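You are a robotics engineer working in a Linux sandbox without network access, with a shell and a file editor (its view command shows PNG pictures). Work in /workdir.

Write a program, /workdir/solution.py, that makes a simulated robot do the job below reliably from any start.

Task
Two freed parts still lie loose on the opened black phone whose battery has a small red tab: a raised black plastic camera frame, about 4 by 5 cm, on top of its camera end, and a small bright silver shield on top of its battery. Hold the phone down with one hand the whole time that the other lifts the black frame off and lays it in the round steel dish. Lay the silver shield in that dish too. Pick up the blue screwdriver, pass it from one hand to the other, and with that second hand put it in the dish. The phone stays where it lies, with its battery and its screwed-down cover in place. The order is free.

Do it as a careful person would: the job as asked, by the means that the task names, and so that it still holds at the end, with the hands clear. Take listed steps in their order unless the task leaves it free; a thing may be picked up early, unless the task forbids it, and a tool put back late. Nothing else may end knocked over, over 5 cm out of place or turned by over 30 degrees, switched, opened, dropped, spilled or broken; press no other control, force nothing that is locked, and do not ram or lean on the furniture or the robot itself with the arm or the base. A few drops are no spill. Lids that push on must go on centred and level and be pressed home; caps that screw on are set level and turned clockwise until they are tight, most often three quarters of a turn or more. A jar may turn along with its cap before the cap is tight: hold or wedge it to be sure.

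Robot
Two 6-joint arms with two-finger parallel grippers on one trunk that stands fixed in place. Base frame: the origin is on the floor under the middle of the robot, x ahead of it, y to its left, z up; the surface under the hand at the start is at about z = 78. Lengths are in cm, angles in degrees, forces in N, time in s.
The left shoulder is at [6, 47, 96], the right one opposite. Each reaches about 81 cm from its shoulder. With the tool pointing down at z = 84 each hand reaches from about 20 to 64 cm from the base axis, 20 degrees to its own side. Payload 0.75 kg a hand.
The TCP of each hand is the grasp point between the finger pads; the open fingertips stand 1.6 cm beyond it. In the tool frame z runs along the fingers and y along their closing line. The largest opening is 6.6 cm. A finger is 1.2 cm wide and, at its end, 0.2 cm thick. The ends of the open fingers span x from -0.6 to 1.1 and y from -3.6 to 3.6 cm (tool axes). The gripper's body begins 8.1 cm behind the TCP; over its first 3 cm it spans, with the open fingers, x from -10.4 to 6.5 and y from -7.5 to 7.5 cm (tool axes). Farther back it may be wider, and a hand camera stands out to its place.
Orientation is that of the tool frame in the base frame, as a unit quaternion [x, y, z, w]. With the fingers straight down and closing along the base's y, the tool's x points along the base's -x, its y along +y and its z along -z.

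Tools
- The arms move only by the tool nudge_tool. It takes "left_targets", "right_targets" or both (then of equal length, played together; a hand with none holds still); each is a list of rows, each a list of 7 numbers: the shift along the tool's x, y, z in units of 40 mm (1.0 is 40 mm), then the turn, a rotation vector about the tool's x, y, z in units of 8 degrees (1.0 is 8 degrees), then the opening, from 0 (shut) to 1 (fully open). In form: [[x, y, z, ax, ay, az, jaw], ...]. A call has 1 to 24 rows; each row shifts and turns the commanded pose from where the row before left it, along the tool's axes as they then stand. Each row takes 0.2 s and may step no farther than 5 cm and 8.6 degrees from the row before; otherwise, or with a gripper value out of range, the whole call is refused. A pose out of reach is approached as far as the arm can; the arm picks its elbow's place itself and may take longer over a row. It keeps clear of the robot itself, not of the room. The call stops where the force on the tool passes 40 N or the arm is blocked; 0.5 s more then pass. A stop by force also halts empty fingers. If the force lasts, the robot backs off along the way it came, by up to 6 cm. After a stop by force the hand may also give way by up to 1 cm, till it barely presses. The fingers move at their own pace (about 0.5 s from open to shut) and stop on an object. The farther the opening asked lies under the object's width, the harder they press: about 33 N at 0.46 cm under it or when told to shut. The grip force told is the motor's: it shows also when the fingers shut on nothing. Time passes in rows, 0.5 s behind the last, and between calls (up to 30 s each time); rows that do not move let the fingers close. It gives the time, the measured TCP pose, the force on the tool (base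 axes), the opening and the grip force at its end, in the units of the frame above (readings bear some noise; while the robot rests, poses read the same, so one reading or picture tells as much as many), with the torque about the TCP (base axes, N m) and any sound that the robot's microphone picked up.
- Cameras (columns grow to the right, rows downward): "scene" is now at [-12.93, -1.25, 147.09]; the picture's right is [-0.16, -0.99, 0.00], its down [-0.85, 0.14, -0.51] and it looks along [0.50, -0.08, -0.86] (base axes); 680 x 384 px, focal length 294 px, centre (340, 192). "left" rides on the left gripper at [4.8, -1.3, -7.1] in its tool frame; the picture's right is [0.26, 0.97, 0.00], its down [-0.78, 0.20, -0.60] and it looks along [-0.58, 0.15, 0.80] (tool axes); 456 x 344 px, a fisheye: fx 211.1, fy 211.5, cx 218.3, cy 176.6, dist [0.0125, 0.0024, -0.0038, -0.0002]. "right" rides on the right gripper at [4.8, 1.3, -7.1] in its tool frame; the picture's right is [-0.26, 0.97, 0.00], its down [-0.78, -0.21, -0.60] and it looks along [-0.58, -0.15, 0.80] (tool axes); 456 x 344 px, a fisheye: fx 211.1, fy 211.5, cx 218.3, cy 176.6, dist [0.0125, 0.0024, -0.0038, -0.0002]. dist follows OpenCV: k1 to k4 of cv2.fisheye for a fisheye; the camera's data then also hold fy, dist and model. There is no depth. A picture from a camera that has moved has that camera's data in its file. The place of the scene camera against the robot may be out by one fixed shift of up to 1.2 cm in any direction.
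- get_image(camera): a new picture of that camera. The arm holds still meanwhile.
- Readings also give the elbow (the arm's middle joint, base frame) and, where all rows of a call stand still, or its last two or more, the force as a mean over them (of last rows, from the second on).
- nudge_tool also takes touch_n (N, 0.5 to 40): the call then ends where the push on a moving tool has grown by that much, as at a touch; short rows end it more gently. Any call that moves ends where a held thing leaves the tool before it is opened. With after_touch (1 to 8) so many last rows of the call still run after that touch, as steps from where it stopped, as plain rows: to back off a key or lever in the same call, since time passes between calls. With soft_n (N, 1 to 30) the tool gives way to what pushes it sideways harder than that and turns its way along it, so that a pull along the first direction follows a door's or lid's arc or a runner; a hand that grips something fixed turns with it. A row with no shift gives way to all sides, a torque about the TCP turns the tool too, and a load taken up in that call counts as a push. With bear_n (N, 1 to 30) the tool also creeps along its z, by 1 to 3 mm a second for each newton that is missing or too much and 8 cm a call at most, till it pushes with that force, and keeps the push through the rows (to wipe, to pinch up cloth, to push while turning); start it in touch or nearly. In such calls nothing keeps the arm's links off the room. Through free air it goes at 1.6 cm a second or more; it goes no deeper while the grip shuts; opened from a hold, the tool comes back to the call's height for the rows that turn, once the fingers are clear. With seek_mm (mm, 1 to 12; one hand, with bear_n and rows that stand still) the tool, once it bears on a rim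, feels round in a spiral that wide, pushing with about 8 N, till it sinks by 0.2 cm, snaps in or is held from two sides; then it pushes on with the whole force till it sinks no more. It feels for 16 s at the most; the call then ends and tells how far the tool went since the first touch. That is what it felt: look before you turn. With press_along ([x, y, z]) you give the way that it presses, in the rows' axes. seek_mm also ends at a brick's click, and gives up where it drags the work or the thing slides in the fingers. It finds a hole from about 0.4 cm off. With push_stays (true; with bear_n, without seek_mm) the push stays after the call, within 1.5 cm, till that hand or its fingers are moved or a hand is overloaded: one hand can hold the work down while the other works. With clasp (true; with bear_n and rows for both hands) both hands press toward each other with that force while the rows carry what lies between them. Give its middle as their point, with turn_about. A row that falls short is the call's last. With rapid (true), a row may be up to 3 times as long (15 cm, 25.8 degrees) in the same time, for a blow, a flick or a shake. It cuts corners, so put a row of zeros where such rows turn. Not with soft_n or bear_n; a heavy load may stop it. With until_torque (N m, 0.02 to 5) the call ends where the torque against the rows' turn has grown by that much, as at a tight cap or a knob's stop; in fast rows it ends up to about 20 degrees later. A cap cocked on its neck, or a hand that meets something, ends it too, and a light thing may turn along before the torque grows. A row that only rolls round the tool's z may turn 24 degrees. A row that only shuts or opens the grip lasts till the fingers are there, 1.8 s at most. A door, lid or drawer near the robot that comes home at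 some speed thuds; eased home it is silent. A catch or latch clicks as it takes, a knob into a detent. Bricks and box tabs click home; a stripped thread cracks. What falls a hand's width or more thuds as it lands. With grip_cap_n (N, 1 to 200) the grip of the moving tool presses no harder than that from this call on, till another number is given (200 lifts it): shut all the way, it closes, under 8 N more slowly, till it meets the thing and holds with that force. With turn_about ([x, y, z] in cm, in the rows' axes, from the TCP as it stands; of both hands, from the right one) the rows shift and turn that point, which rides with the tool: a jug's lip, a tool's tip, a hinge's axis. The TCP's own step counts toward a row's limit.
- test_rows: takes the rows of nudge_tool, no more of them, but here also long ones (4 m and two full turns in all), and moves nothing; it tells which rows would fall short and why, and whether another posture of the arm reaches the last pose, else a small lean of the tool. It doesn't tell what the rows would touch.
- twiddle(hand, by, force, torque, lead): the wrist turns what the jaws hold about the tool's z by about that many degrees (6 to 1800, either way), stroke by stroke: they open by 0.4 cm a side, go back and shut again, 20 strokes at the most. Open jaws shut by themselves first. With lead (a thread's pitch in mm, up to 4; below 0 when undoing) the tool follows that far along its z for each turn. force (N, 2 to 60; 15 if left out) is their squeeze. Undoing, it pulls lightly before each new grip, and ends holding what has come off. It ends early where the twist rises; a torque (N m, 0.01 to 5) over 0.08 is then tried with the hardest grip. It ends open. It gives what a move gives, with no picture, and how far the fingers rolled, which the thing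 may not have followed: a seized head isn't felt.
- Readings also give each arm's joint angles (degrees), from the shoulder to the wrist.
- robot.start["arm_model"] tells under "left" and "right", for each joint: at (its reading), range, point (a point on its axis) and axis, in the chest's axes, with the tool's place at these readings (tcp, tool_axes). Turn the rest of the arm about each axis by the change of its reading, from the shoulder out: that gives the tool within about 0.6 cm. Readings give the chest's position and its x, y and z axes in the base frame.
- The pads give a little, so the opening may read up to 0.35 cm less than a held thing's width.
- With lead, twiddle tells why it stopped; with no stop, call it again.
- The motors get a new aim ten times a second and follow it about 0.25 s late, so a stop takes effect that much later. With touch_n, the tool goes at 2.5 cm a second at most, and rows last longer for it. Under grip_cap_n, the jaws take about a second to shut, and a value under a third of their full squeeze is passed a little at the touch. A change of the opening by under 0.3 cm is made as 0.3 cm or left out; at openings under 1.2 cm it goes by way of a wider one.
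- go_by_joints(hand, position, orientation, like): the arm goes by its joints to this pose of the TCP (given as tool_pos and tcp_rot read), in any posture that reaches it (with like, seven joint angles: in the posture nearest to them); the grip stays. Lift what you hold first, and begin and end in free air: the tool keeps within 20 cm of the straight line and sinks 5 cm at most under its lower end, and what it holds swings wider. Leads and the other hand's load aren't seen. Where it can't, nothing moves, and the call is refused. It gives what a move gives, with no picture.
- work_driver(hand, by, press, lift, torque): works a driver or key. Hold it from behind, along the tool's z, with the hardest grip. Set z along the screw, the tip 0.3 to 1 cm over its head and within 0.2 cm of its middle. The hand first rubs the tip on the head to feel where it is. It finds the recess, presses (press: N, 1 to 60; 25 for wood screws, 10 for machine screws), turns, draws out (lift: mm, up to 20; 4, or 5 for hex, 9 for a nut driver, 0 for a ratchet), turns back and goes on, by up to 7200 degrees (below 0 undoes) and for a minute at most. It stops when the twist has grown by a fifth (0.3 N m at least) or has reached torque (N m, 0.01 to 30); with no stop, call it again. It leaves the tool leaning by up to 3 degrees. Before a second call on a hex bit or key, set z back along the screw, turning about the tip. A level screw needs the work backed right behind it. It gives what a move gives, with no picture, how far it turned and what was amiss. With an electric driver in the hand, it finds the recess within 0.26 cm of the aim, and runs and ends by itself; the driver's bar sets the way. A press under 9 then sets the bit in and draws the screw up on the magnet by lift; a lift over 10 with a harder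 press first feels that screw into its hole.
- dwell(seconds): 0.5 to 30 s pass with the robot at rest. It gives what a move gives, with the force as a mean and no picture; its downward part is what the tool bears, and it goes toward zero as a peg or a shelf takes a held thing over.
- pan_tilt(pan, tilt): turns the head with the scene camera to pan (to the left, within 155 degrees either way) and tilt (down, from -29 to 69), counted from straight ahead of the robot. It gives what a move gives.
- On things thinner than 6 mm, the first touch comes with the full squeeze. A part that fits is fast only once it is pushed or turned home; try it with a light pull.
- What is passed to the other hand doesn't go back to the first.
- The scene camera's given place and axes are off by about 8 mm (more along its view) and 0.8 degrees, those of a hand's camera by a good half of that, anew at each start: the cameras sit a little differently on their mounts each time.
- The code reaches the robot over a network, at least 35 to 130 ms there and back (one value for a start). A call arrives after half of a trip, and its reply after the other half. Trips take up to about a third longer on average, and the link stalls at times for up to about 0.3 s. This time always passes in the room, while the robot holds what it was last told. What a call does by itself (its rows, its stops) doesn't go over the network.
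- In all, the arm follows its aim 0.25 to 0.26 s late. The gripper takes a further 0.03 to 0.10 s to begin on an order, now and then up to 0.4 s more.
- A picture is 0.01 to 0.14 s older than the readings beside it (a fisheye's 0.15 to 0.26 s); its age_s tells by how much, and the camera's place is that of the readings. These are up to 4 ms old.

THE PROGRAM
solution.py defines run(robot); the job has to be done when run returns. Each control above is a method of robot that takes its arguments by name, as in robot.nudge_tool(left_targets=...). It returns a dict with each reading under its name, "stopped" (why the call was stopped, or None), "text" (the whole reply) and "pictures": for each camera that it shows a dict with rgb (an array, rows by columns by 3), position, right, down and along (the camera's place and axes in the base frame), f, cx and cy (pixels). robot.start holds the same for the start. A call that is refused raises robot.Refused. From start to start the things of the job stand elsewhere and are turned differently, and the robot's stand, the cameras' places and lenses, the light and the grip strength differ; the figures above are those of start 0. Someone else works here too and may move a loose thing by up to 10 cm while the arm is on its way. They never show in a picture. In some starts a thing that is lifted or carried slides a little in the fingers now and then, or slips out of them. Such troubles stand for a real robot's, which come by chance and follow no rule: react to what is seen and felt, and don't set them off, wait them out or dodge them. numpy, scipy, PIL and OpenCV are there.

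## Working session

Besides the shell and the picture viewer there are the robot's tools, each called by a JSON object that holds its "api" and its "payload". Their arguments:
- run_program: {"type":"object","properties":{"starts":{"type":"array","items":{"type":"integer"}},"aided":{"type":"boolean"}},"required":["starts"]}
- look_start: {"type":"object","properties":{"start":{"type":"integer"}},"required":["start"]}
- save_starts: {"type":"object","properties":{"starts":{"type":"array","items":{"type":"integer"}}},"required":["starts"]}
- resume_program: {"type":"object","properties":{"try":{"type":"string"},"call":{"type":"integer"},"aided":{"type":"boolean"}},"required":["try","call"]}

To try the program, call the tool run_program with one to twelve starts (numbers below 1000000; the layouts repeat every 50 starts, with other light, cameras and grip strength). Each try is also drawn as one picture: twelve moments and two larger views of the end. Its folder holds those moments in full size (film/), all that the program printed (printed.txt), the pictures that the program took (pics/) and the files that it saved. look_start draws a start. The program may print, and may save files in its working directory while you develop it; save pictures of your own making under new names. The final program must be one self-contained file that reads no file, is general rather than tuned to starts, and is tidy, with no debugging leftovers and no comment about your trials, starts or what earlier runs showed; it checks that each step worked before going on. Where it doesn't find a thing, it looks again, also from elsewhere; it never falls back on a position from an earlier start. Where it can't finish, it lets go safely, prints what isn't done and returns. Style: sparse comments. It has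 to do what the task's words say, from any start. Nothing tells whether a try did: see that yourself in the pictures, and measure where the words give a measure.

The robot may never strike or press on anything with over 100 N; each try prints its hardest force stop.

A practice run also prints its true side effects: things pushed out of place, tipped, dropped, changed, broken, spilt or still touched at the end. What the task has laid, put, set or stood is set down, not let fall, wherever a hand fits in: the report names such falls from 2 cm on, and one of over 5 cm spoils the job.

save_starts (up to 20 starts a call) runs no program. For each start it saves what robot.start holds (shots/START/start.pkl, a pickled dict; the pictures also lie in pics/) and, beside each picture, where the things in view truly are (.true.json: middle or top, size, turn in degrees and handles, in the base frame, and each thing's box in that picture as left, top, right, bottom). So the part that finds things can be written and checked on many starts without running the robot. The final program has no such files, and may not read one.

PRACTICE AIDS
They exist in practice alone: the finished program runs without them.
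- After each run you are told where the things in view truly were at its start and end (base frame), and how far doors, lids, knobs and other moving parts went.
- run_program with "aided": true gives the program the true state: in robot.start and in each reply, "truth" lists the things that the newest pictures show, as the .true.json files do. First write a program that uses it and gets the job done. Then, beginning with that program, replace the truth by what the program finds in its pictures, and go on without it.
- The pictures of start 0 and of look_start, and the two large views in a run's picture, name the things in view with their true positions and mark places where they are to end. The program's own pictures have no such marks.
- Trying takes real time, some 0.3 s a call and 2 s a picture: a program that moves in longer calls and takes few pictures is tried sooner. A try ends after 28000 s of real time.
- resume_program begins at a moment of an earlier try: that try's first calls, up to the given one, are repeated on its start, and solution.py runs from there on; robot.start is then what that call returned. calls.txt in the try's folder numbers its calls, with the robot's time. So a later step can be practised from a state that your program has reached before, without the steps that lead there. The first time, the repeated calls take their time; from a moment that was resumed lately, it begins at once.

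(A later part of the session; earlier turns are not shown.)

```bash
cd /workdir && cat src/30_arm.py src/35_bench.py
```

```text
# ---------------------------------------------------------------- the arms

class Arm:
    """One arm. Its readings are off, so it keeps a correction that the hand camera updates."""

    def __init__(self, robot, name):
        self.robot, self.name = robot, name
        self.side = 1 if name == 'left' else -1
        self.partner = self.exit = self.sag_at_dish = None
        model = robot.start['arm_model'][name]
        shoulder, elbow, wrist, tcp = np.array([*(model['point'][i] for i in (1, 3, 5)), model['tcp']])
        self.shoulder = shoulder + robot.start['chest position']
        self.upper, self.fore = norm(elbow - shoulder), norm(wrist - elbow)
        self.wrist = -TIP - UP * norm(tcp - wrist)
        self.slip, self.lean, self.spin = np.zeros(3), np.eye(3), np.eye(3)
        # Each joint stays behind its command by a sag and, along its way, by a friction term.
        self.lag = np.array([[0, 0.15], [-0.68, 1.05], [0.3, 0.45], [0.08, 0.12], [-0.27, 0.25], [0.03, 0.2]])
        self.doubt = np.tile(np.diag([0.03, 0.015]), (6, 1, 1))
        self.read(robot.start)
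        self.command = self.reading
        self.adrift = False
        self.jaw = MAX_OPENING
        self.load = self.held = self.width = None
        self.setbacks = 0
        view = View(robot.start['pictures'][name])
        given = inv(self.reading) @ view.camera
        mount, quality = fit_mount(view, given, self.opening)
        self.mount = mount if quality > 0.6 else given
        say('mount', name, round(quality, 2))  # DEBUG

    # ------------------------------------------------------------ where it is

    def read(self, reply):
        axes = Rotation.from_quat(reply[self.name + '_tcp_rot']).as_matrix()
        self.reading = pose(reply[self.name + '_tool_pos'], axes) @ pose(TIP)
        self.opening = reply[self.name + '_grip_width']
        self.force = np.array(reply.get(self.name + '_mean force', reply[self.name + '_wrist_force']))  # DEBUG

    def note(self, reply):
        """Take in a reply for both arms; raises Trouble if it tells of a stop or a lost load."""
        trouble = reply['stopped']
        for arm in (self, self.partner):
            arm.read(reply)
            if reply['stopped']:
                arm.command = arm.reading
            if arm.load and arm.opening < arm.width - 0.45:
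                trouble = f'the {arm.load.name} slipped out of the {arm.name} hand'
                arm.let_go()
        if trouble:
            raise Trouble(trouble)

    def let_go(self):
        self.load.guess = (self.pose @ self.held)[:3, 3]
        self.load = None

    @property
    def pose(self):
        return pose(self.reading[:3, 3] + self.slip, self.lean @ self.reading[:3, :3] @ self.spin)

    @property
    def place(self):
        return self.pose[:3, 3]

    def points(self):
        """The hand and its load, in the hand's frame."""
        points = hand_points(round(self.opening, 1))
        return np.r_[points, apply(self.held, self.load.body)] if self.load else points

    def space(self):
        return KDTree(apply(self.pose, self.points()))

    def as_read(self, target):
        return pose(target[..., :3, 3] - self.slip, self.lean.T @ target[..., :3, :3] @ self.spin.T)

    def could_be_at(self, hand):
        """Whether the readings can be that far off in height and lean."""
        return abs(hand[2, 3] - self.reading[2, 3]) < 2.2 and hand[2, :3] @ self.reading[2, :3] > np.cos(np.radians(15))

    def correct(self, true_pose):
        self.slip = true_pose[:3, 3] - self.reading[:3, 3]
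        self.lean = Rotation.from_rotvec(np.cross(self.reading[:3, 2], true_pose[:3, 2])).as_matrix()
        self.spin = (self.lean @ self.reading[:3, :3]).T @ true_pose[:3, :3]

    def look(self):
        self.note(self.robot.dwell(seconds=0.5))
        view = View(self.robot.get_image(camera=self.name)['pictures'][self.name], self.pose @ self.mount)
        for part in hand_parts(self.opening)[:4]:
            hide(view, apply(self.pose, part))
        keep(self.name, view, self)  # DEBUG
        return view

    # ------------------------------------------------------------ its joints

    def joints(self, hand):
        """Waist, upper arm from upright, elbow, and the wrist's roll, bend and roll."""
        x, y, z = (apply(hand, self.wrist) - self.shoulder).T
        out = np.hypot(x, y)
        a, b = self.upper, self.fore
        span = np.clip(np.hypot(out, z), abs(a - b) + 1, a + b - 1e-6)
        at_shoulder, elbow = np.degrees(np.arccos([(a * a + span * span - b * b) / (2 * a * span),
                                                   (span * span - a * a - b * b) / (2 * a * b)]))
        waist, lean = heading((x, y)), heading((z, out)) - at_shoulder
        m = (turn('YZ', 90 - lean - elbow, -waist) @ hand[..., :3, :3] @ turn('y', -90)).T
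        return np.array([waist, lean, elbow, heading((-m[0, 2], m[0, 1])),
                         np.degrees(np.arccos(np.clip(m[0, 0], -1, 1))), heading((m[2, 0], m[1, 0]))])

    def hand_at(self, joints):
        waist, lean, elbow = joints[:3]
        forearm = turn('ZY', waist, lean + elbow - 90)
        axes = forearm @ turn('XYX', *joints[3:]) @ turn('y', 90)
        wrist = self.shoulder + self.upper * turn('ZY', waist, lean)[:, 2] + self.fore * forearm[:, 0]
        return pose(wrist - axes @ self.wrist, axes)

    def effort(self, target):
        """0 where the arm holds the pose at ease, 4 at its limits and infinite beyond them."""
        _, lean, elbow, roll, bend, spin = self.joints(self.as_read(target))
        strain = np.max([0 * lean, (lean - 66) / 12, (56 - elbow) / 32, (elbow - 140) / 20, (abs(roll) - 70) / 60,
                         (35 - bend) / 23, (bend - 105) / 15, (abs(spin) - 145) / 22], axis=0)
        return np.where(strain < 1, 4 * strain ** 2 + (spin / 250) ** 2, np.inf)

    def drawn_in(self, hand):
        out = apply(hand, self.wrist) - self.shoulder
        return shifted(hand, -unit(out) * max(0, norm(out) - (self.upper + self.fore - 1)))

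    def path(self, start, end, step):
        """Straight for the fingertips. A wide or strained turn goes the way the joints would turn."""
        first, last = self.joints(start), self.joints(end)
        length, angle = gap(start, end)
        count = int(np.ceil(max(length / step, angle / 6, np.abs(last - first).max() / 6, 1)))
        path = between(start, end, count)
        if angle > 60 or np.isinf(self.effort(path)).any():
            path[:, :3, :3] = [self.hand_at(joints)[:3, :3] for joints in np.linspace(first, last, count + 1)[1:]]
        return [self.drawn_in(hand) for hand in path]

    def commands(self, path):
        """Poses to command so that the joints, for all their friction, follow the path."""
        anchor = self.joints(self.reading)
        lead = self.joints(self.command) - anchor
        lead = np.clip(lead, self.lag @ [1, -1], self.lag @ [1, 1])
        way = np.zeros(6)
        result = []
        for point in path:
            joints = self.joints(point)
            moving = np.abs(joints - anchor) > 0.06
            way[moving] = np.sign(joints - anchor)[moving]
            lead[moving] = (self.lag[:, 0] + way * self.lag[:, 1])[moving]
            anchor[moving] = joints[moving]
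            result.append(self.hand_at(joints + lead))
        return result, way

    def learn_lag(self, before, way):
        after = self.joints(self.reading)
        if self.adrift:
            self.command = pose(self.hand_at(after + self.lag[:, 0] + way * self.lag[:, 1])[:3, 3], self.command[:3, :3])
            self.doubt[:, 0, 0] += 0.05
            self.adrift = False
            return
        lag = np.clip(self.joints(self.command) - after, -3, 3)
        stuck = (lag - self.lag[:, 0]) * way > self.lag[:, 1] + 0.2
        for j in np.flatnonzero(((after - before) * way > 0.15) | stuck & (way != 0)):
            row = np.array([1, way[j]])
            self.doubt[j] += np.diag([0.003, 0.0005])
            gain = self.doubt[j] @ row / (row @ self.doubt[j] @ row + 0.06)
            self.lag[j] += gain * (lag[j] - row @ self.lag[j])
            self.doubt[j] -= np.outer(gain, row @ self.doubt[j])

    # ------------------------------------------------------------ moving

    def play(self, commands, rest=0, **options):
        poses = [self.command]
        for goal in commands:
            length, angle = gap(poses[-1], goal)
            poses.extend(between(poses[-1], goal, int(np.ceil(max(length / 4.4, angle / 8.2, 1)))))
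        poses += poses[-1:] * rest
        for first in range(0, len(poses) - 1, 24):
            part = poses[first:first + 25]
            tools = [p @ pose(-TIP) for p in part]
            rows = [[*(inv(a) @ b)[:3, 3] / 4, *twist(a, b) / 8, self.jaw / MAX_OPENING] for a, b in zip(tools, tools[1:])]
            try:
                reply = self.robot.nudge_tool(**{self.name + '_targets': np.round(rows, 5).tolist()}, **options)
            except self.robot.Refused as refusal:
                raise Trouble(f'a move was refused: {refusal}') from refusal
            self.command = part[-1]
            self.note(reply)
            if 'as far as the arm can' in reply['text']:
                self.command = self.reading
                raise Trouble(f'the {self.name} arm fell short')

    def move(self, *targets, step=2.5, free=True):
        """Through the targets, to the last one. In free air it learns the joints' lag."""
        path = [self.reading]
        for target in targets:
            path += self.path(path[-1], self.drawn_in(self.as_read(target)), step)
        before = self.joints(self.reading)
        commands, way = self.commands(path[1:])
        self.play(commands, rest=2)
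        say('move', self.name, 'to', targets[-1][:3, 3], 'off', self.place - targets[-1][:3, 3], round(gap(self.pose, targets[-1])[1], 1), 'F', self.force, 'w', self.opening, 'effort', self.effort(targets[-1]).round(2))  # DEBUG
        if free:
            self.learn_lag(before, way)

    def back_out(self):
        """Leave a tight place the way it came."""
        way, self.exit = self.exit, None
        if way is not None:
            self.move(way, step=0.8)

    def settle(self, target, within=0.25, step=1.0):
        """Move to a target, and again while the fingertips are off it."""
        aim = target
        for attempt in range(4):
            self.move(aim, step=step)
            error = self.place - target[:3, 3]
            if across(error) < within and abs(error[2]) < 2 * within:
                return
            if attempt:
                aim = shifted(aim, -0.8 * error)

    def leaning(self, hand, angle):
        """Shoulder and elbow turned on as a load from above would turn them: about 5 N a degree."""
        return self.hand_at(self.joints(hand) + angle * np.array([0, 1, 0.3, 0, 0, 0]))

    def touch_down(self, target):
        """Lower the fingertips to a surface near the target's height, until they bear on it lightly."""
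        self.move(raised(target, 0.05), step=0.3, free=False)
        for _ in range(5):
            before = self.place[2]
            self.play([self.leaning(self.command, share) for share in (0.25, 0.5)], rest=1)
            say('press', self.name, self.place - target[:3, 3], 'F', self.force)  # DEBUG
            if before - self.place[2] < 0.2:
                return
        raise Trouble('the fingertips met nothing')

    def keep_pressing(self, force):
        way = unit(self.leaning(self.reading, 1)[:3, 3] - self.reading[:3, 3]) @ self.reading[:3, :3]
        self.adrift = True
        self.play([], 5, bear_n=force, push_stays=True, press_along=way.round(4).tolist())
        say('bear', self.name, self.place, self.force)  # DEBUG

    def set_jaw(self, opening, squeeze=20):
        self.jaw = float(np.clip(opening, 0, MAX_OPENING))
        for _ in range(4):
            before = self.opening
            self.play([], 4, grip_cap_n=squeeze)
            if abs(self.opening - self.jaw) < 0.2 or abs(self.opening - before) < 0.05:
                break
        say('jaw', self.name, opening, self.opening)  # DEBUG

    def grasp(self, thing, held, width):
        """Shut on a thing, harder if the fingertips drag on the bench, and check that they stop at its width."""
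        for firmness in (1, 1.7, 2.5):
            with contextlib.suppress(Trouble):
                self.set_jaw(0, firmness * thing.squeeze)
            if self.opening < width + 0.13:
                break
        if not -0.3 < self.opening - width < 0.45:
            found = self.opening
            self.set_jaw(width + 1.2)
            raise Trouble(f'the {self.name} hand missed the {thing.name} (opening {found} cm)')
        self.load, self.held, self.width, self.setbacks = thing, held, self.opening, 0
        thing.pose = None
        thing.tried.clear()


# ---------------------------------------------------------------- the bench

BASE_PLATE = (18.2, 83.5)
Grasp = collections.namedtuple('Grasp', 'x yaw pitch width opening way_out')
Sighting = collections.namedtuple('Sighting', 'score pose')


def best_of(sightings):
    return max(sightings, key=lambda sighting: sighting.score, default=Sighting(0, None))


class Bench:
    """Where things lie, and the poses that follow from it for the hands."""

    def __init__(self):
        self.phone = self.dish = None
        self.frame, self.shield, self.driver = self.things = Frame(), Shield(), Driver()

    def in_dish(self, place):
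        return across(place - self.dish) < FLOOR_RADIUS

    def move_dish(self, dish):
        for thing in self.things:
            if thing.pose is not None and self.in_dish(thing.pose[:3, 3]):
                thing.lies(shifted(thing.pose, dish - self.dish))
        self.dish = dish

    def level(self, points, ignored):
        """Height of whatever lies under a cluster of points."""
        if self.in_dish(points.reshape(-1, 3).mean(0)):
            height = dish_inside(across(points - self.dish) - 0.1)
        else:
            height = np.where(outside(apply(inv(self.phone), points), *PHONE_SHAPE) < 0, PHONE_TOP, TABLE)
        for thing in self.things:
            if thing is not ignored and thing.pose is not None:
                over = outside(apply(inv(thing.pose), points * FLAT + UP * thing.pose[2, 3]), *thing.shape) < 0
                height = np.maximum(height, over * (thing.pose[2, 3] + thing.thickness / 2))
        return height

    def resting(self, thing, guess):
        """The pose in which a thing comes to rest there, tilted if it lies across an edge."""
        flat = pose(guess[:3, 3] * FLAT, turn('z', heading(guess[:3, 0])))
        needed = np.minimum(self.level(apply(flat, thing.body), thing), TABLE + 1.2) - thing.body[:, 2]
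        z, *slopes = linprog([1, 0, 0], -np.c_[np.ones_like(needed), thing.body[:, :2]], -needed,
                             bounds=[(0, None), (-0.4, 0.4), (-0.4, 0.4)]).x
        return flat @ pose(UP * z, turn('yx', *np.degrees(np.arctan(slopes)) * [-1, 1]))

    def room(self, hand, points, other_hand=None):
        """Distance of a hand from the dish, the robot's base plate and the other hand, and of its body from the bench."""
        placed = apply(hand, points)
        room = min(dish_clearance(placed, self.dish), np.maximum(*(placed[:, ::2] - BASE_PLATE).T).min(),
                   placed[points[:, 2] < -5, 2].min() - PHONE_TOP)
        if other_hand is not None:
            room = min(room, other_hand.query(placed[::2], distance_upper_bound=5)[0].min() - 0.8)
        return room

    # ------------------------------------------------------------ recognising things

    def backdrop(self, thing, view, points):
        """The colours to expect without the thing, and where it can be told from them."""
        on_phone = apply(inv(self.phone), view.on_level(points, PHONE_TOP))
        phone = draw_phone(on_phone, norm(points[0, 1] - points[0, 0]))
        at_rim, at_floor = (across(view.on_level(points, z) - self.dish) for z in (RIM_LEVEL, FLOOR_LEVEL))
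        usable = (((at_rim > RIM_RADIUS + 0.3) & (at_floor > FLOOR_RADIUS + 0.2))
                  | ((at_rim < RIM_RADIUS - 0.3) & (at_floor < FLOOR_RADIUS + 0.5)))
        if thing is not self.driver:
            usable &= (BASE_PLATE[0] + 3 < points[..., 0]) & (points[..., 0] < self.dish[0] + RIM_RADIUS + 3)
        if thing is self.shield:
            usable &= cv2.dilate(phone * (outside(on_phone, *PHONE_SHAPE) < -0.5), np.ones((3, 3))) < 0.7
        if thing is self.shield and self.frame.pose is not None:
            on_frame = apply(inv(self.frame.pose), view.on_level(points, self.frame.pose[2, 3]))
            usable &= outside(on_frame, *self.frame.window) > 0.3
        return np.dstack([phone] * 3), usable

    def track(self, view, thing, guess, reach):
        """A sighting of a thing close to a guessed pose."""
        backdrop = functools.partial(self.backdrop, thing)
        for reach, yaws in ((reach, range(-12, 13, 4)), (0.4, range(-3, 4))):
            level = self.resting(thing, guess)[2, 3]
            guess = self.resting(thing, pose(view.on_level(guess[:3, 3], level), guess[:3, :3]))
            guess, score = thing.match(view, guess, reach, yaws, 0.07, backdrop)
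        say('track', thing.name, guess[:3, 3], round(heading(guess[:3, 0])), 'up', guess[2, :2], 'score', round(score, 2), verdict(self, thing, guess))  # DEBUG
        likely = self.in_dish(guess[:3, 3]) and across(thing.guess - self.dish) < RIM_RADIUS + 1
        if likely and score > thing.least_score - thing.allowance_on_steel:
            score = max(score, thing.least_score)
        return Sighting(score, self.resting(thing, guess))

    def search(self, view, thing, spot, reach):
        """The best sighting of a thing that lies any way round."""
        guess, _ = thing.match(view, pose(spot * FLAT + UP * PHONE_TOP), reach, range(0, 360, 10), 0.15,
                               functools.partial(self.backdrop, thing))
        return best_of(self.track(view, thing, guess @ pose(axes=turn('z', flip)), 0.9) for flip in (0, 180))

    # ------------------------------------------------------------ planning

    def viewpoint(self, arm, spot):
        """A pose from which the hand's camera sees a spot well, or None."""
        outward = spot - arm.shoulder
        yaw, pitch, short, height = combinations(np.arange(-90, 91, 15), np.arange(0, 46, 5), (-1, 2, 5), (7, 10))
        places = spot * FLAT - short[:, None] * unit(outward * FLAT) + (TABLE + height)[:, None] * UP
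        hands = pose(places, hand_axes(heading(outward) + yaw, pitch))
        cost = arm.effort(hands) + pitch / 30 + np.abs(yaw) / 300 + np.abs(short) / 6 + height / 5
        other = arm.partner.space()
        return next((hands[i] for i in best_first(cost) if self.room(hands[i], hand_points(MAX_OPENING), other) > 1.5), None)

    def pinch(self, thing, grasp):
        """The hand's pose for a grasp, and how far the fingertips then reach down the thing's sides."""
        spot = apply(thing.pose, (grasp.x, 0, 0))
        facing = heading(thing.pose[:3, 0]) + grasp.yaw
        swept = box((-0.3, 0.3), np.outer((-0.5, 0.5), (grasp.width, grasp.opening + 0.6)).ravel(), [0])
        level = self.level(spot + swept @ turn('z', facing).T, thing).max()
        slant = abs(turn('z', facing)[:, 1] @ thing.pose[:3, 2]) * grasp.width / 2
        return (tips_on(spot * FLAT + UP * level, hand_axes(facing, grasp.pitch)),
                spot[2] + thing.thickness / 2 - slant - level)

    def grasps(self, arm, thing, grips):
        """The ways to pinch a thing where it lies, with their costs, the handiest first."""
        options = []
        for (x, yaw, width, cost), flip, pitch in itertools.product(grips, (0, 180), range(-30, 46, 5)):
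            for play in (1.8, 1.2, 0.7):
                grasp = Grasp(x, yaw + flip, pitch, width, min(width + play, MAX_OPENING), UP)
                hand, bite = self.pinch(thing, grasp)
                shallow = np.clip(1 - bite / thing.thickness, 0, 2)
                tight = 1.8 + width - grasp.opening
                options.append((cost + abs(pitch - thing.pitch) / 40 + tight + 3 * shallow + thing.tried[x, yaw] / 2, grasp, hand))
        costs, grasps, hands = zip(*options)
        costs = costs + arm.effort(np.array(hands))
        other = arm.partner.space()
        given = set()
        for i in best_first(costs):
            grasp, hand = grasps[i], hands[i]
            lifted = apply(inv(hand) @ thing.pose, thing.body)
            for way_out in (UP, unit(UP + 0.7 * unit((hand[:3, 3] - self.dish) * FLAT))):
                way = [shifted(hand, way_out * distance) for distance in (0, 2, 4, 6)]
                if grasp[:3] in given or np.isinf(arm.effort(way[-1])):
                    break
                room = min(self.room(step, hand_points(grasp.opening), other) for step in way)
                if room > 0.4 and all(dish_clearance(apply(step, lifted), self.dish) > 0.2 for step in way[1:]):
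                    given.add(grasp[:3])
                    yield costs[i] + max(0, 1.8 - room), grasp._replace(way_out=way_out), hand

    def holding(self, arm):
        """The cost and pose for pressing shut fingers on the phone's lower end, out of the other hand's way."""
        y, yaw, pitch, roll = combinations((-2.3, 2.3), np.arange(-90, 91, 30), np.arange(0, 46, 5), np.arange(-40, 41, 10))
        hands = self.phone @ tips_on(np.c_[0 * y - 6.3, y, 0 * y], hand_axes(yaw, pitch, roll))
        costs = arm.effort(hands) + arm.effort(raised(hands, 6)) + np.where(hands[:, 2, 2] < -0.6, 1 + hands[:, 2, 2], np.inf)
        points = hand_points(0)[::5]
        usable = [i for i in best_first(costs) if self.room(hands[i], points) > 1.3
                  and self.level(hands[i, :3, 3] + plane_grid(0.8, 0.8, 0.8), None).max() < PHONE_TOP + 0.05]
        best = (np.inf, None)
        for cost, grasp, hand in itertools.islice(self.grasps(arm.partner, self.frame, self.frame.grips), 30):
            if cost > best[0]:
                break
            taken = KDTree(np.concatenate([apply(raised(hand, z), hand_points(grasp.opening)[::2]) for z in (0, 3, 6)]))
            for i in usable:
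                if cost + costs[i] < best[0]:
                    apart = min(taken.query(apply(hands[i], points), distance_upper_bound=4)[0].min(), 4)
                    total = cost + costs[i] + (4 - apart) ** 2 / 2
                    if apart > 2 and total < best[0]:
                        best = (total, hands[i])
        return best

    def picking(self, arm, thing, grips, onward):
        """The cost and grasp that are best together with onward(held, width), the cost of what follows."""
        best = (np.inf, None)
        for cost, grasp, hand in itertools.islice(self.grasps(arm, thing, grips), 20):
            if cost > best[0]:
                break
            cost += onward(inv(hand) @ thing.pose, grasp.width)
            if cost < best[0]:
                best = (cost, grasp)
        return best

    def laying(self, arm, thing, held, opening):
        """The cost and the hand's pose for setting a held thing down in the dish."""
        spots = (plane_grid(3, 2, 0.5) * [1, 1.5, 1]).reshape(-1, 1, 3)
        options = []
        for axes in hand_axes(0, *combinations(np.arange(0, 56, 5), np.arange(-30, 31, 15))):
            load, hand = ((points - held[:3, 3]) @ axes.T for points in (apply(held, thing.body), hand_points(opening)))
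            load, hand = load + spots, hand[hand[:, 2] < 5] + spots
            height = np.maximum((dish_inside(across(load) + 0.1) - load[..., 2]).max(1),
                                (dish_outline(across(hand)) - hand[..., 2]).max(1))
            middles = spots[:, 0] + height[:, None] * UP
            options.append(pose(middles - axes @ held[:3, 3], axes)[height < min(height.min() + 1.5, RIM_LEVEL - 0.3)])
        facings = pose(self.dish * FLAT, turn('z', heading(self.dish - arm.shoulder) + np.arange(-60, 61, 10)))
        hands = (facings[:, None] @ np.concatenate(options)).reshape(-1, 4, 4)
        middles = apply(hands, held[:3, 3])
        fall = middles[:, 2] - FLOOR_LEVEL - thing.thickness / 2
        tilt = np.degrees(np.arcsin(np.minimum(across(hands[:, :3, :3] @ held[:3, 2]), 1)))
        cost = (arm.effort(hands) + arm.effort(raised(hands, 6)) / 2 + fall + 5 * np.maximum(fall - 1.5, 0)
                + thing.tilt_cost * tilt + across(middles - self.dish) / 20)
        if arm.load:
            cost += 0.8 * norm(hands[:, :3, :3] - arm.pose[:3, :3], axis=(1, 2))
        best = best_first(cost)[:1500]
        if not len(best):
            return np.inf, None
        lowest = np.r_[apply(held, thing.body), box((-0.5, 0.5), (-opening / 2 - 0.5, opening / 2 + 0.5), [0])]
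        points = lowest @ hands[best, :3, :3].transpose(0, 2, 1) + hands[best, None, :3, 3]
        level = self.level(points, thing)
        crowded = level > dish_inside(across(points - self.dish)) + 0.02
        cost = cost[best] + 2 * crowded.mean(1) + crowded[:, -4:].any(1)
        i = cost.argmin()
        return cost[i], raised(hands[best[i]], max(0, (level - points[..., 2])[i].max()))

    def carried(self, arm, hand):
        """The same pose at the height for crossing the rim: low, so that a load which slips has little way to fall."""
        headroom = arm.load.headroom if arm.load and arm.sag_at_dish is not None else HEADROOM
        return raised(hand, RIM_LEVEL + headroom - apply(hand, arm.points())[:, 2].min())

    def free_spot(self):
        """Bare wood beside the phone."""
        return self.phone[:3, 3] * FLAT + (-3, -11, TABLE)

    def leaving(self, arm):
        """The hand's pose for setting its load down on the bare bench, pointing toward the other arm."""
        axes = hand_axes(*combinations(np.arange(-150, 151, 15), np.arange(-30, 56, 5)))
        height = -(axes[:, 2] @ (arm.points() - arm.held[:3, 3]).T).min(1)
        hands = pose(self.free_spot() + height[:, None] * UP - axes @ arm.held[:3, 3], axes)
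        pointing = axes @ arm.held[:3, 0] @ unit(arm.partner.shoulder - self.free_spot())
        return hands[np.argmin(arm.effort(hands) + height - pointing)]

    def taking(self, taker):
        """Grips near the screwdriver's butt, in its frame, with the cost of laying it down from them."""
        grips = [pose((x, 0, 0), hand_axes(0, pitch)) @ pose(UP * 0.9) for x in (-3, -2) for pitch in (25, 35, 45, 55)]
        return [(self.laying(taker, self.driver, inv(grip), 1.6)[0], grip) for grip in grips]

    def meeting(self, giver, held, takings, least_apart):
        """The cost, the screwdriver's pose and the taker's grip on it for the handover."""
        taker = giver.partner
        taken = KDTree(apply(inv(held), hand_points(2.5)))
        x, y, yaw, tilt, roll = combinations((0, 4), (-3, 0, 3), np.arange(-60, 61, 15), np.arange(-30, 31, 15), np.arange(-90, 91, 15))
        drivers = pose(self.free_spot() + np.c_[x, y, 0 * x + 9], turn('ZYX', yaw, tilt, roll))
        givers = drivers @ inv(held)
        giving = giver.effort(givers) + giver.effort(backed(givers, 5)) / 2 + np.abs(tilt) / 100
        best = (np.inf, None, None)
        for (laying, grip), angle in itertools.product(takings, (60, 75, 90, 105)):
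            grip = pose(axes=turn('x', angle * giver.side)) @ grip
            apart = taken.query(apply(grip, hand_points(4)), distance_upper_bound=3)[0].min()
            if apart < least_apart or laying > best[0]:
                continue
            takers = drivers @ grip
            cost = (laying + max(0, 3 - apart) + giving + taker.effort(takers) + taker.effort(backed(takers, 7)) / 2
                    + 2 * (1 + takers[:, 2, 2]))
            for i in best_first(cost)[:20]:
                if cost[i] < best[0] and min(self.room(hand, hand_points(4)) for hand in (givers[i], takers[i], backed(takers[i], 7), backed(givers[i], 5))) > 2:
                    best = (cost[i], drivers[i], grip)
        return best
```

```bash
cd /workdir && cat src/40_job.py
```

```text
# ---------------------------------------------------------------- the job

BENCH_MIDDLE = pose((42, 0, PHONE_TOP))
HOLDING_FORCE = 4
ATTEMPTS = 14


class Job:
    def __init__(self, robot):
        self.robot = robot
        self.arms = left, right = Arm(robot, 'left'), Arm(robot, 'right')
        left.partner, right.partner = right, left
        self.bench = Bench()
        self.holder = self.taker = None
        self.anchored = False

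    # ------------------------------------------------------------ getting about

    def travel(self, arm, target):
        """Back out, then up, across and down, high enough to clear everything."""
        arm.back_out()
        points, other = arm.points(), arm.partner.space()
        for extra in (0, 2, 5, 9, 14):
            over = [max(end, raised(self.bench.carried(arm, end), extra), key=lambda hand: hand[2, 3])
                    for end in (arm.pose, target)]
            if self.bench.dish is None or all(self.bench.room(step, points, other) > 0.7 for step in arm.path(*over, 2)):
                return arm.move(*over, target)
        raise Trouble(f'no free way for the {arm.name} hand')

    def park(self, arm):
        rest = pose((28, 30 * arm.side, 100), hand_axes())
        if gap(arm.pose, rest)[0] > 5:
            self.travel(arm, rest)

    def make_room(self, arm):
        if arm.partner is not self.holder:
            self.park(arm.partner)

    # ------------------------------------------------------------ looking

    def overviews(self):
        for arm in self.arms:
            self.park(arm)
        for pan, tilt in ((0, 50), (-12, 56), (12, 44)):
            self.robot.pan_tilt(pan=pan, tilt=tilt)
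            view = View(self.robot.get_image(camera='scene')['pictures']['scene'])
            keep('scene', view)  # DEBUG
            yield view

    def survey(self):
        bench = self.bench
        for view in self.overviews():
            phone, _ = search_phone(view, BENCH_MIDDLE, 24, range(-180, 180, 6))
            phone, phone_quality = search_phone(view, phone, 1, range(-5, 6))
            dish, dish_quality = search_dish(view, BENCH_MIDDLE[:3, 3], 30)
            say('survey', phone[:3, 3], heading(phone[:3, 0]), phone_quality, dish, dish_quality)  # DEBUG
            if min(phone_quality, dish_quality) > 0.55:
                bench.phone, bench.dish = phone, dish
                bench.frame.guess, bench.shield.guess = apply(phone, [(*FRAME_SEAT, 0), (*SHIELD_SEAT, 0)])
                return
        raise Trouble('the phone or the dish was not found')

    def survey_driver(self):
        bench = self.bench
        for view in self.overviews():
            found, score = bench.driver.match(view, bench.phone, 30, range(0, 180, 10), 0.25, functools.partial(bench.backdrop, bench.driver))
            say('survey driver', found[:3, 3], score, verdict(bench, bench.driver, found))  # DEBUG
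            if score > 1:
                return found[:3, 3]
        return bench.free_spot()

    def look(self, arm):
        view = arm.look()
        for part in hand_parts(arm.partner.opening):
            hide(view, apply(arm.partner.pose, part), 5)
        return view

    def fix_on_phone(self, arm, view):
        """Correct the arm's pose by the phone's markings, or the phone's if that is not where it was."""
        bench = self.bench
        for reach, yaws in ((4, range(-12, 13, 4)), (12, range(-45, 46, 5))):
            camera, quality = align_phone(view, search_phone(view, bench.phone, reach, yaws)[0])
            hand = camera @ inv(arm.mount)
            say('phone quality', round(quality, 2))  # DEBUG
            if quality > 0.8 and arm.could_be_at(bench.phone @ hand):
                break
        else:
            return False
        turned = heading((arm.pose @ inv(bench.phone @ hand))[:3, 0])
        if abs(turned) > 12:
            bench.phone = bench.phone @ pose(axes=turn('z', turned))
        offset = (arm.place - apply(bench.phone, hand[:3, 3])) * FLAT
        if not self.anchored or across(offset - arm.slip) > 3.5:
            bench.phone = shifted(bench.phone, offset)
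            if not self.anchored and across(offset) < 4.5:
                bench.move_dish(bench.dish + offset)
            self.anchored = True
        old = arm.pose  # DEBUG
        arm.correct(bench.phone @ hand)
        say('fix', arm.name, 'shift', arm.place - old[:3, 3], twist(old, arm.pose), 'slip', arm.slip, 'at', hand[:3, 3], 'phone', bench.phone[:2, 3])  # DEBUG
        return True

    def fix_on_dish(self, arm, view):
        """Correct the arm's height and lean by the dish's rim, and the dish's place by the arm."""
        for reach, least in ((3, 0.55), (14, 0.7)):
            dish, match = search_dish(view, self.bench.dish, reach)
            camera, quality = align_dish(view, dish)
            hand = camera @ inv(arm.mount)
            say('dish quality', round(match, 2), round(quality, 2), 'dz', round(hand[2, 3] - arm.place[2], 2), twist(arm.pose, hand))  # DEBUG
            if min(match, quality) > least and arm.could_be_at(hand) and gap(hand, arm.pose)[1] < 8:
                break
        else:
            return False
        offset = (arm.place - hand[:3, 3]) * FLAT
        self.bench.move_dish(dish + offset)
        arm.correct(shifted(hand, offset))
        if across(arm.place - self.bench.dish) < RIM_RADIUS:
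            arm.sag_at_dish = -arm.slip[2]
        say('fix', arm.name, 'slip', arm.slip, 'dish', self.bench.dish)  # DEBUG
        return True

    def observe(self, arm, landmark=None):
        """A picture, with the arm's pose corrected by whatever is near, or None if it lacks a given landmark."""
        view = self.look(arm)
        if arm.load:
            hide(view, apply(arm.pose @ arm.held, arm.load.body), 5)
        if landmark:
            if not landmark(arm, view):
                return None
        else:
            if across(arm.place - self.bench.phone[:3, 3]) < 16 and not self.bench.in_dish(arm.place):
                self.fix_on_phone(arm, view)
                view.camera = arm.pose @ arm.mount
            if across(arm.place - self.bench.dish) < 14:
                self.fix_on_dish(arm, view)
        view.camera = arm.pose @ arm.mount
        return view

    def hover(self, arm, landmark, target):
        """Go to target(), which depends on a landmark, until a look from there confirms it."""
        for _ in range(4):
            self.travel(arm, target())
            if not self.observe(arm, landmark):
                self.travel(arm, shifted(arm.pose, (-5, 0, 8)))
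                self.observe(arm, landmark)
            elif across(target()[:3, 3] - arm.place) < 2.5:
                return
        raise Trouble(f'the {arm.name} hand lost sight of the phone or the dish')

    def visit(self, arm, spot):
        hand = self.bench.viewpoint(arm, spot)
        if hand is not None:
            self.travel(arm, hand)
            return self.observe(arm)

    def find(self, arm, thing):
        """Look where it should be, then round about until it is seen beyond doubt."""
        bench, guess = self.bench, thing.guess
        spots = [guess, bench.dish, bench.phone[:3, 3], *(guess + turn('z', np.arange(0, 360, 90)) @ (9, 0, 0))]
        arm.set_jaw(MAX_OPENING)
        thing.pose, sightings = None, []
        for spot in sorted(spots, key=lambda spot: across(spot - guess)):
            view = self.visit(arm, spot)
            if view:
                sightings.append(bench.search(view, thing, spot, 7.5))
                if sightings[-1].score > thing.sure_score:
                    break
        if not thing.spotted(best_of(sightings)):
            if thing is bench.driver:
                thing.guess = None
            raise Trouble(f'the {thing.name} was not found')

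    # ------------------------------------------------------------ holding the phone

    def hold_phone(self, arm):
        bench = self.bench
        _, hand = bench.holding(arm)
        if hand is None:
            raise Trouble('there is no room to hold the phone')
        hold = inv(bench.phone) @ hand
        say('hold', arm.name, hold[:3, 3], angles(hand), arm.joints(hand))  # DEBUG
        arm.set_jaw(MAX_OPENING)
        self.hover(arm, self.fix_on_phone, lambda: raised(bench.phone @ hold, 6))
        arm.exit = arm.pose
        arm.move(raised(bench.phone @ hold, 2.5))
        if not self.observe(arm, self.fix_on_phone) or across(arm.place - apply(bench.phone, hold[:3, 3])) > 2:
            raise Trouble('the phone has moved')
        arm.set_jaw(0, 15)
        arm.settle(raised(bench.phone @ hold, 1.2))
        arm.exit = raised(arm.pose, 2)
        arm.touch_down(bench.phone @ hold)
        arm.keep_pressing(HOLDING_FORCE)
        if gap(arm.pose, bench.phone @ hold)[0] > 0.9:
            raise Trouble('the fingertips are not on the phone')
        self.holder = arm

    def release_phone(self):
        arm, self.holder = self.holder, None
        if arm:
            self.park(arm)

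    # ------------------------------------------------------------ picking up

    def pickers(self, thing):
        """The arms that may pick a thing up, the handier first."""
        def stretch(arm):
            layer = arm.partner if thing is self.bench.driver else arm
            return (0.75 * max(0, across(thing.guess - arm.shoulder) - 50) ** 2
                    + max(0, across(self.bench.dish - layer.shoulder) - 62) ** 2)

        if thing is self.bench.driver and self.taker:
            return [self.taker]
        return sorted(self.arms, key=lambda arm: np.inf if arm is self.holder else stretch(arm))

    def choose_grasp(self, arm, thing):
        bench = self.bench
        if thing is bench.driver and not self.taker:
            takings = bench.taking(arm.partner)
            cost, grasp = bench.picking(arm, thing, thing.giving_grips, lambda held, _: bench.meeting(arm, held, takings, 2)[0])
        else:
            cost, grasp = bench.picking(arm, thing, thing.grips, lambda held, width: bench.laying(arm, thing, held, width + 0.7)[0])
        say('grasp', arm.name, thing.name, round(cost, 1), grasp)  # DEBUG
        return grasp

    def fetch(self, thing):
        """Find a thing and pick it up. Gives the arm that holds it, or None if it has fallen into the dish."""
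        bench = self.bench
        if thing.guess is None:
            thing.guess = self.survey_driver()
        for arm in self.pickers(thing):
            self.make_room(arm)
            if arm is self.holder:
                self.release_phone()
            self.find(arm, thing)
            if bench.in_dish(thing.guess) and (self.taker or thing is not bench.driver):
                return None
            if thing is bench.frame and not self.holder:
                self.visit(arm, bench.dish)
                self.hold_phone(arm.partner)
            grasp = self.choose_grasp(arm, thing)
            if grasp:
                self.pick(arm, thing, grasp)
                return arm
            if thing is bench.driver and not self.taker:
                self.bring_within_reach(arm, thing)
        raise Trouble(f'neither hand can take the {thing.name} where it lies')

    def bring_within_reach(self, arm, thing):
        """Move a thing to where the other hand can take it, unless it already can."""
        self.park(arm)
        _, grasp = self.bench.picking(arm, thing, thing.grips, lambda held, width: 0)
        if grasp and not self.choose_grasp(arm.partner, thing):
            self.pick(arm, thing, grasp)
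            self.set_down(arm)

    def pick(self, arm, thing, grasp):
        bench = self.bench

        def short_of(distance):
            return shifted(bench.pinch(thing, grasp)[0], grasp.way_out * distance)

        def look_again(reach, leniency):
            sighting = bench.track(self.observe(arm), thing, thing.pose, reach)
            if not thing.spotted(sighting) and sighting.score < thing.least_score * leniency:
                raise Trouble(f'the {thing.name} is no longer where it was')

        thing.tried[grasp.x, grasp.yaw % 180] += 1
        arm.jaw = grasp.opening
        self.travel(arm, short_of(6))
        look_again(2.5, 1)
        arm.exit = short_of(6)
        arm.move(short_of(2.5), step=1.5)
        look_again(1.2, 0.5)
        arm.settle(short_of(1.3))
        look_again(0.8, 0.3)
        arm.jaw = min(grasp.opening, grasp.width + thing.play)
        arm.settle(short_of(1.1), 0.2)
        arm.touch_down(short_of(0))
        self.look(arm)  # DEBUG
        held = inv(arm.pose) @ thing.pose
        arm.grasp(thing, pose(held[:3, 3] * [1, 0, 1], held[:3, :3]), grasp.width)
        arm.exit = shifted(arm.pose, grasp.way_out * 4.6)
        arm.back_out()

    # ------------------------------------------------------------ handing over

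    def sight_driver(self, arm, guess, leeway):
        found, quality = self.bench.driver.align(arm.look(), guess, leeway * np.array([1, 1, 1, 5, 5]))
        say('driver from', arm.name, 'moved', (inv(guess) @ found)[:3, 3], twist(guess, found), 'quality', round(quality, 2), 'in hand', (inv(arm.pose) @ found)[:3, 3], verdict(self.bench, self.bench.driver, found))  # DEBUG
        if quality < 0.55:
            raise Unseen(f'the {arm.name} hand does not see the screwdriver')
        return found

    def hand_over(self, giver):
        bench, taker = self.bench, giver.partner
        _, driver, grip = bench.meeting(giver, giver.held, bench.taking(taker), 1.3)
        if grip is None:
            self.set_down(giver)
            raise Trouble('the hands cannot meet')
        say('meeting', driver[:3, 3], angles(driver @ inv(giver.held)), angles(driver @ grip), grip[:3, 3], grip[:3, 2])  # DEBUG
        self.travel(giver, driver @ inv(giver.held))
        driver = giver.pose @ giver.held
        taker.set_jaw(4)
        self.travel(taker, backed(driver @ grip, 7))
        taker.exit = taker.pose
        for distance, leeway in ((4, 1.5), (2, 0.6), (0, 0.3)):
            driver = self.sight_driver(taker, driver, leeway)
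            taker.settle(backed(driver @ grip, distance))
        driver = self.sight_driver(taker, driver, 0.3)
        taker.settle(driver @ grip, 0.2)
        taker.grasp(bench.driver, inv(taker.pose) @ driver, 1.0)
        giver.load, giver.exit, taker.exit = None, backed(giver.pose, 5), None
        self.taker = taker
        giver.set_jaw(3)
        self.park(giver)
        return taker

    # ------------------------------------------------------------ laying down

    def lay(self, arm):
        bench, thing, opening = self.bench, arm.load, arm.width + 0.7

        def plan():
            hand = bench.laying(arm, thing, arm.held, opening)[1]
            if hand is None:
                raise Trouble(f'the {arm.name} hand cannot reach into the dish')
            say('lay', angles(hand), (hand @ arm.held)[:3, 3] - bench.dish * FLAT, arm.joints(hand))  # DEBUG
            return hand

        if arm.sag_at_dish is not None:
            arm.slip[2] = -arm.sag_at_dish
        over_dish = shifted(bench.carried(arm, plan()), -bench.dish)
        self.hover(arm, self.fix_on_dish, lambda: shifted(over_dish, bench.dish))
        if thing is bench.driver:
            with contextlib.suppress(Unseen):
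                arm.held = inv(arm.pose) @ self.sight_driver(arm, arm.pose @ arm.held, 0.5)
        hand, dish = plan(), bench.dish
        arm.exit = raised(hand, 6)
        arm.move(bench.carried(arm, hand), raised(hand, 2.5), step=1.2)
        if self.observe(arm, self.fix_on_dish) and across(bench.dish - dish) > 1.5:
            raise Trouble('the dish has moved')
        hand = shifted(hand, bench.dish - dish)
        arm.settle(raised(hand, 1.3))
        arm.move(raised(hand, -0.1), step=0.3, free=False)
        self.look(arm)  # DEBUG
        released = arm.pose @ arm.held
        arm.let_go()
        arm.set_jaw(opening)
        arm.exit = raised(arm.pose, 6)
        arm.back_out()
        if not thing.spotted(bench.track(self.observe(arm), thing, released, 2)):
            self.find(arm, thing)
        if not bench.in_dish(thing.guess):
            raise Trouble(f'the {thing.name} is not in the dish')

    def set_down(self, arm):
        """Leave a load on the bare bench."""
        hand = self.bench.leaving(arm)
        self.make_room(arm)
        self.travel(arm, raised(hand, 2))
        arm.move(hand, step=0.3, free=False)
        arm.let_go()
        arm.set_jaw(arm.width + 1.5)

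    # ------------------------------------------------------------ the whole

    def deliver(self, thing):
        """One go at getting a thing into the dish from wherever it is now."""
        if self.bench.phone is None:
            self.survey()
        arm = next((arm for arm in self.arms if arm.load is thing), None) or self.fetch(thing)
        if arm and thing is self.bench.driver and not self.taker:
            self.lay(self.hand_over(arm))
        elif arm:
            self.lay(arm)
        thing.laid = True

    def recover(self):
        """Get clear after a setback, and give up a grip that keeps leading to one."""
        self.arms[0].note(self.robot.dwell(seconds=1))
        for arm in self.arms:
            if arm is self.holder:
                arm.keep_pressing(HOLDING_FORCE)
            else:
                arm.back_out()
        for arm in self.arms:
            arm.setbacks += 1
            if arm.load and arm.setbacks > 3:
                self.set_down(arm)

    def tidy_up(self):
        for arm in self.arms:
            if arm.load:
                self.set_down(arm)
        self.release_phone()
        for arm in self.arms:
            self.park(arm)

    def persist(self, step, attempts):
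        for attempt in range(attempts):
            try:
                if attempt:
                    self.recover()
                return step()
            except Trouble as trouble:
                say('TROUBLE', trouble)  # DEBUG
                print(f'Trouble: {trouble}.')

    def run(self):
        for thing in self.bench.things:
            self.persist(functools.partial(self.deliver, thing), ATTEMPTS)
            self.persist(self.tidy_up, 3)
        left_over = [thing.name for thing in self.bench.things if not thing.laid]
        print('Not in the dish: ' + ', '.join(left_over) if left_over else 'All three things lie in the dish.')


def run(robot):
    Job(robot).run()
```

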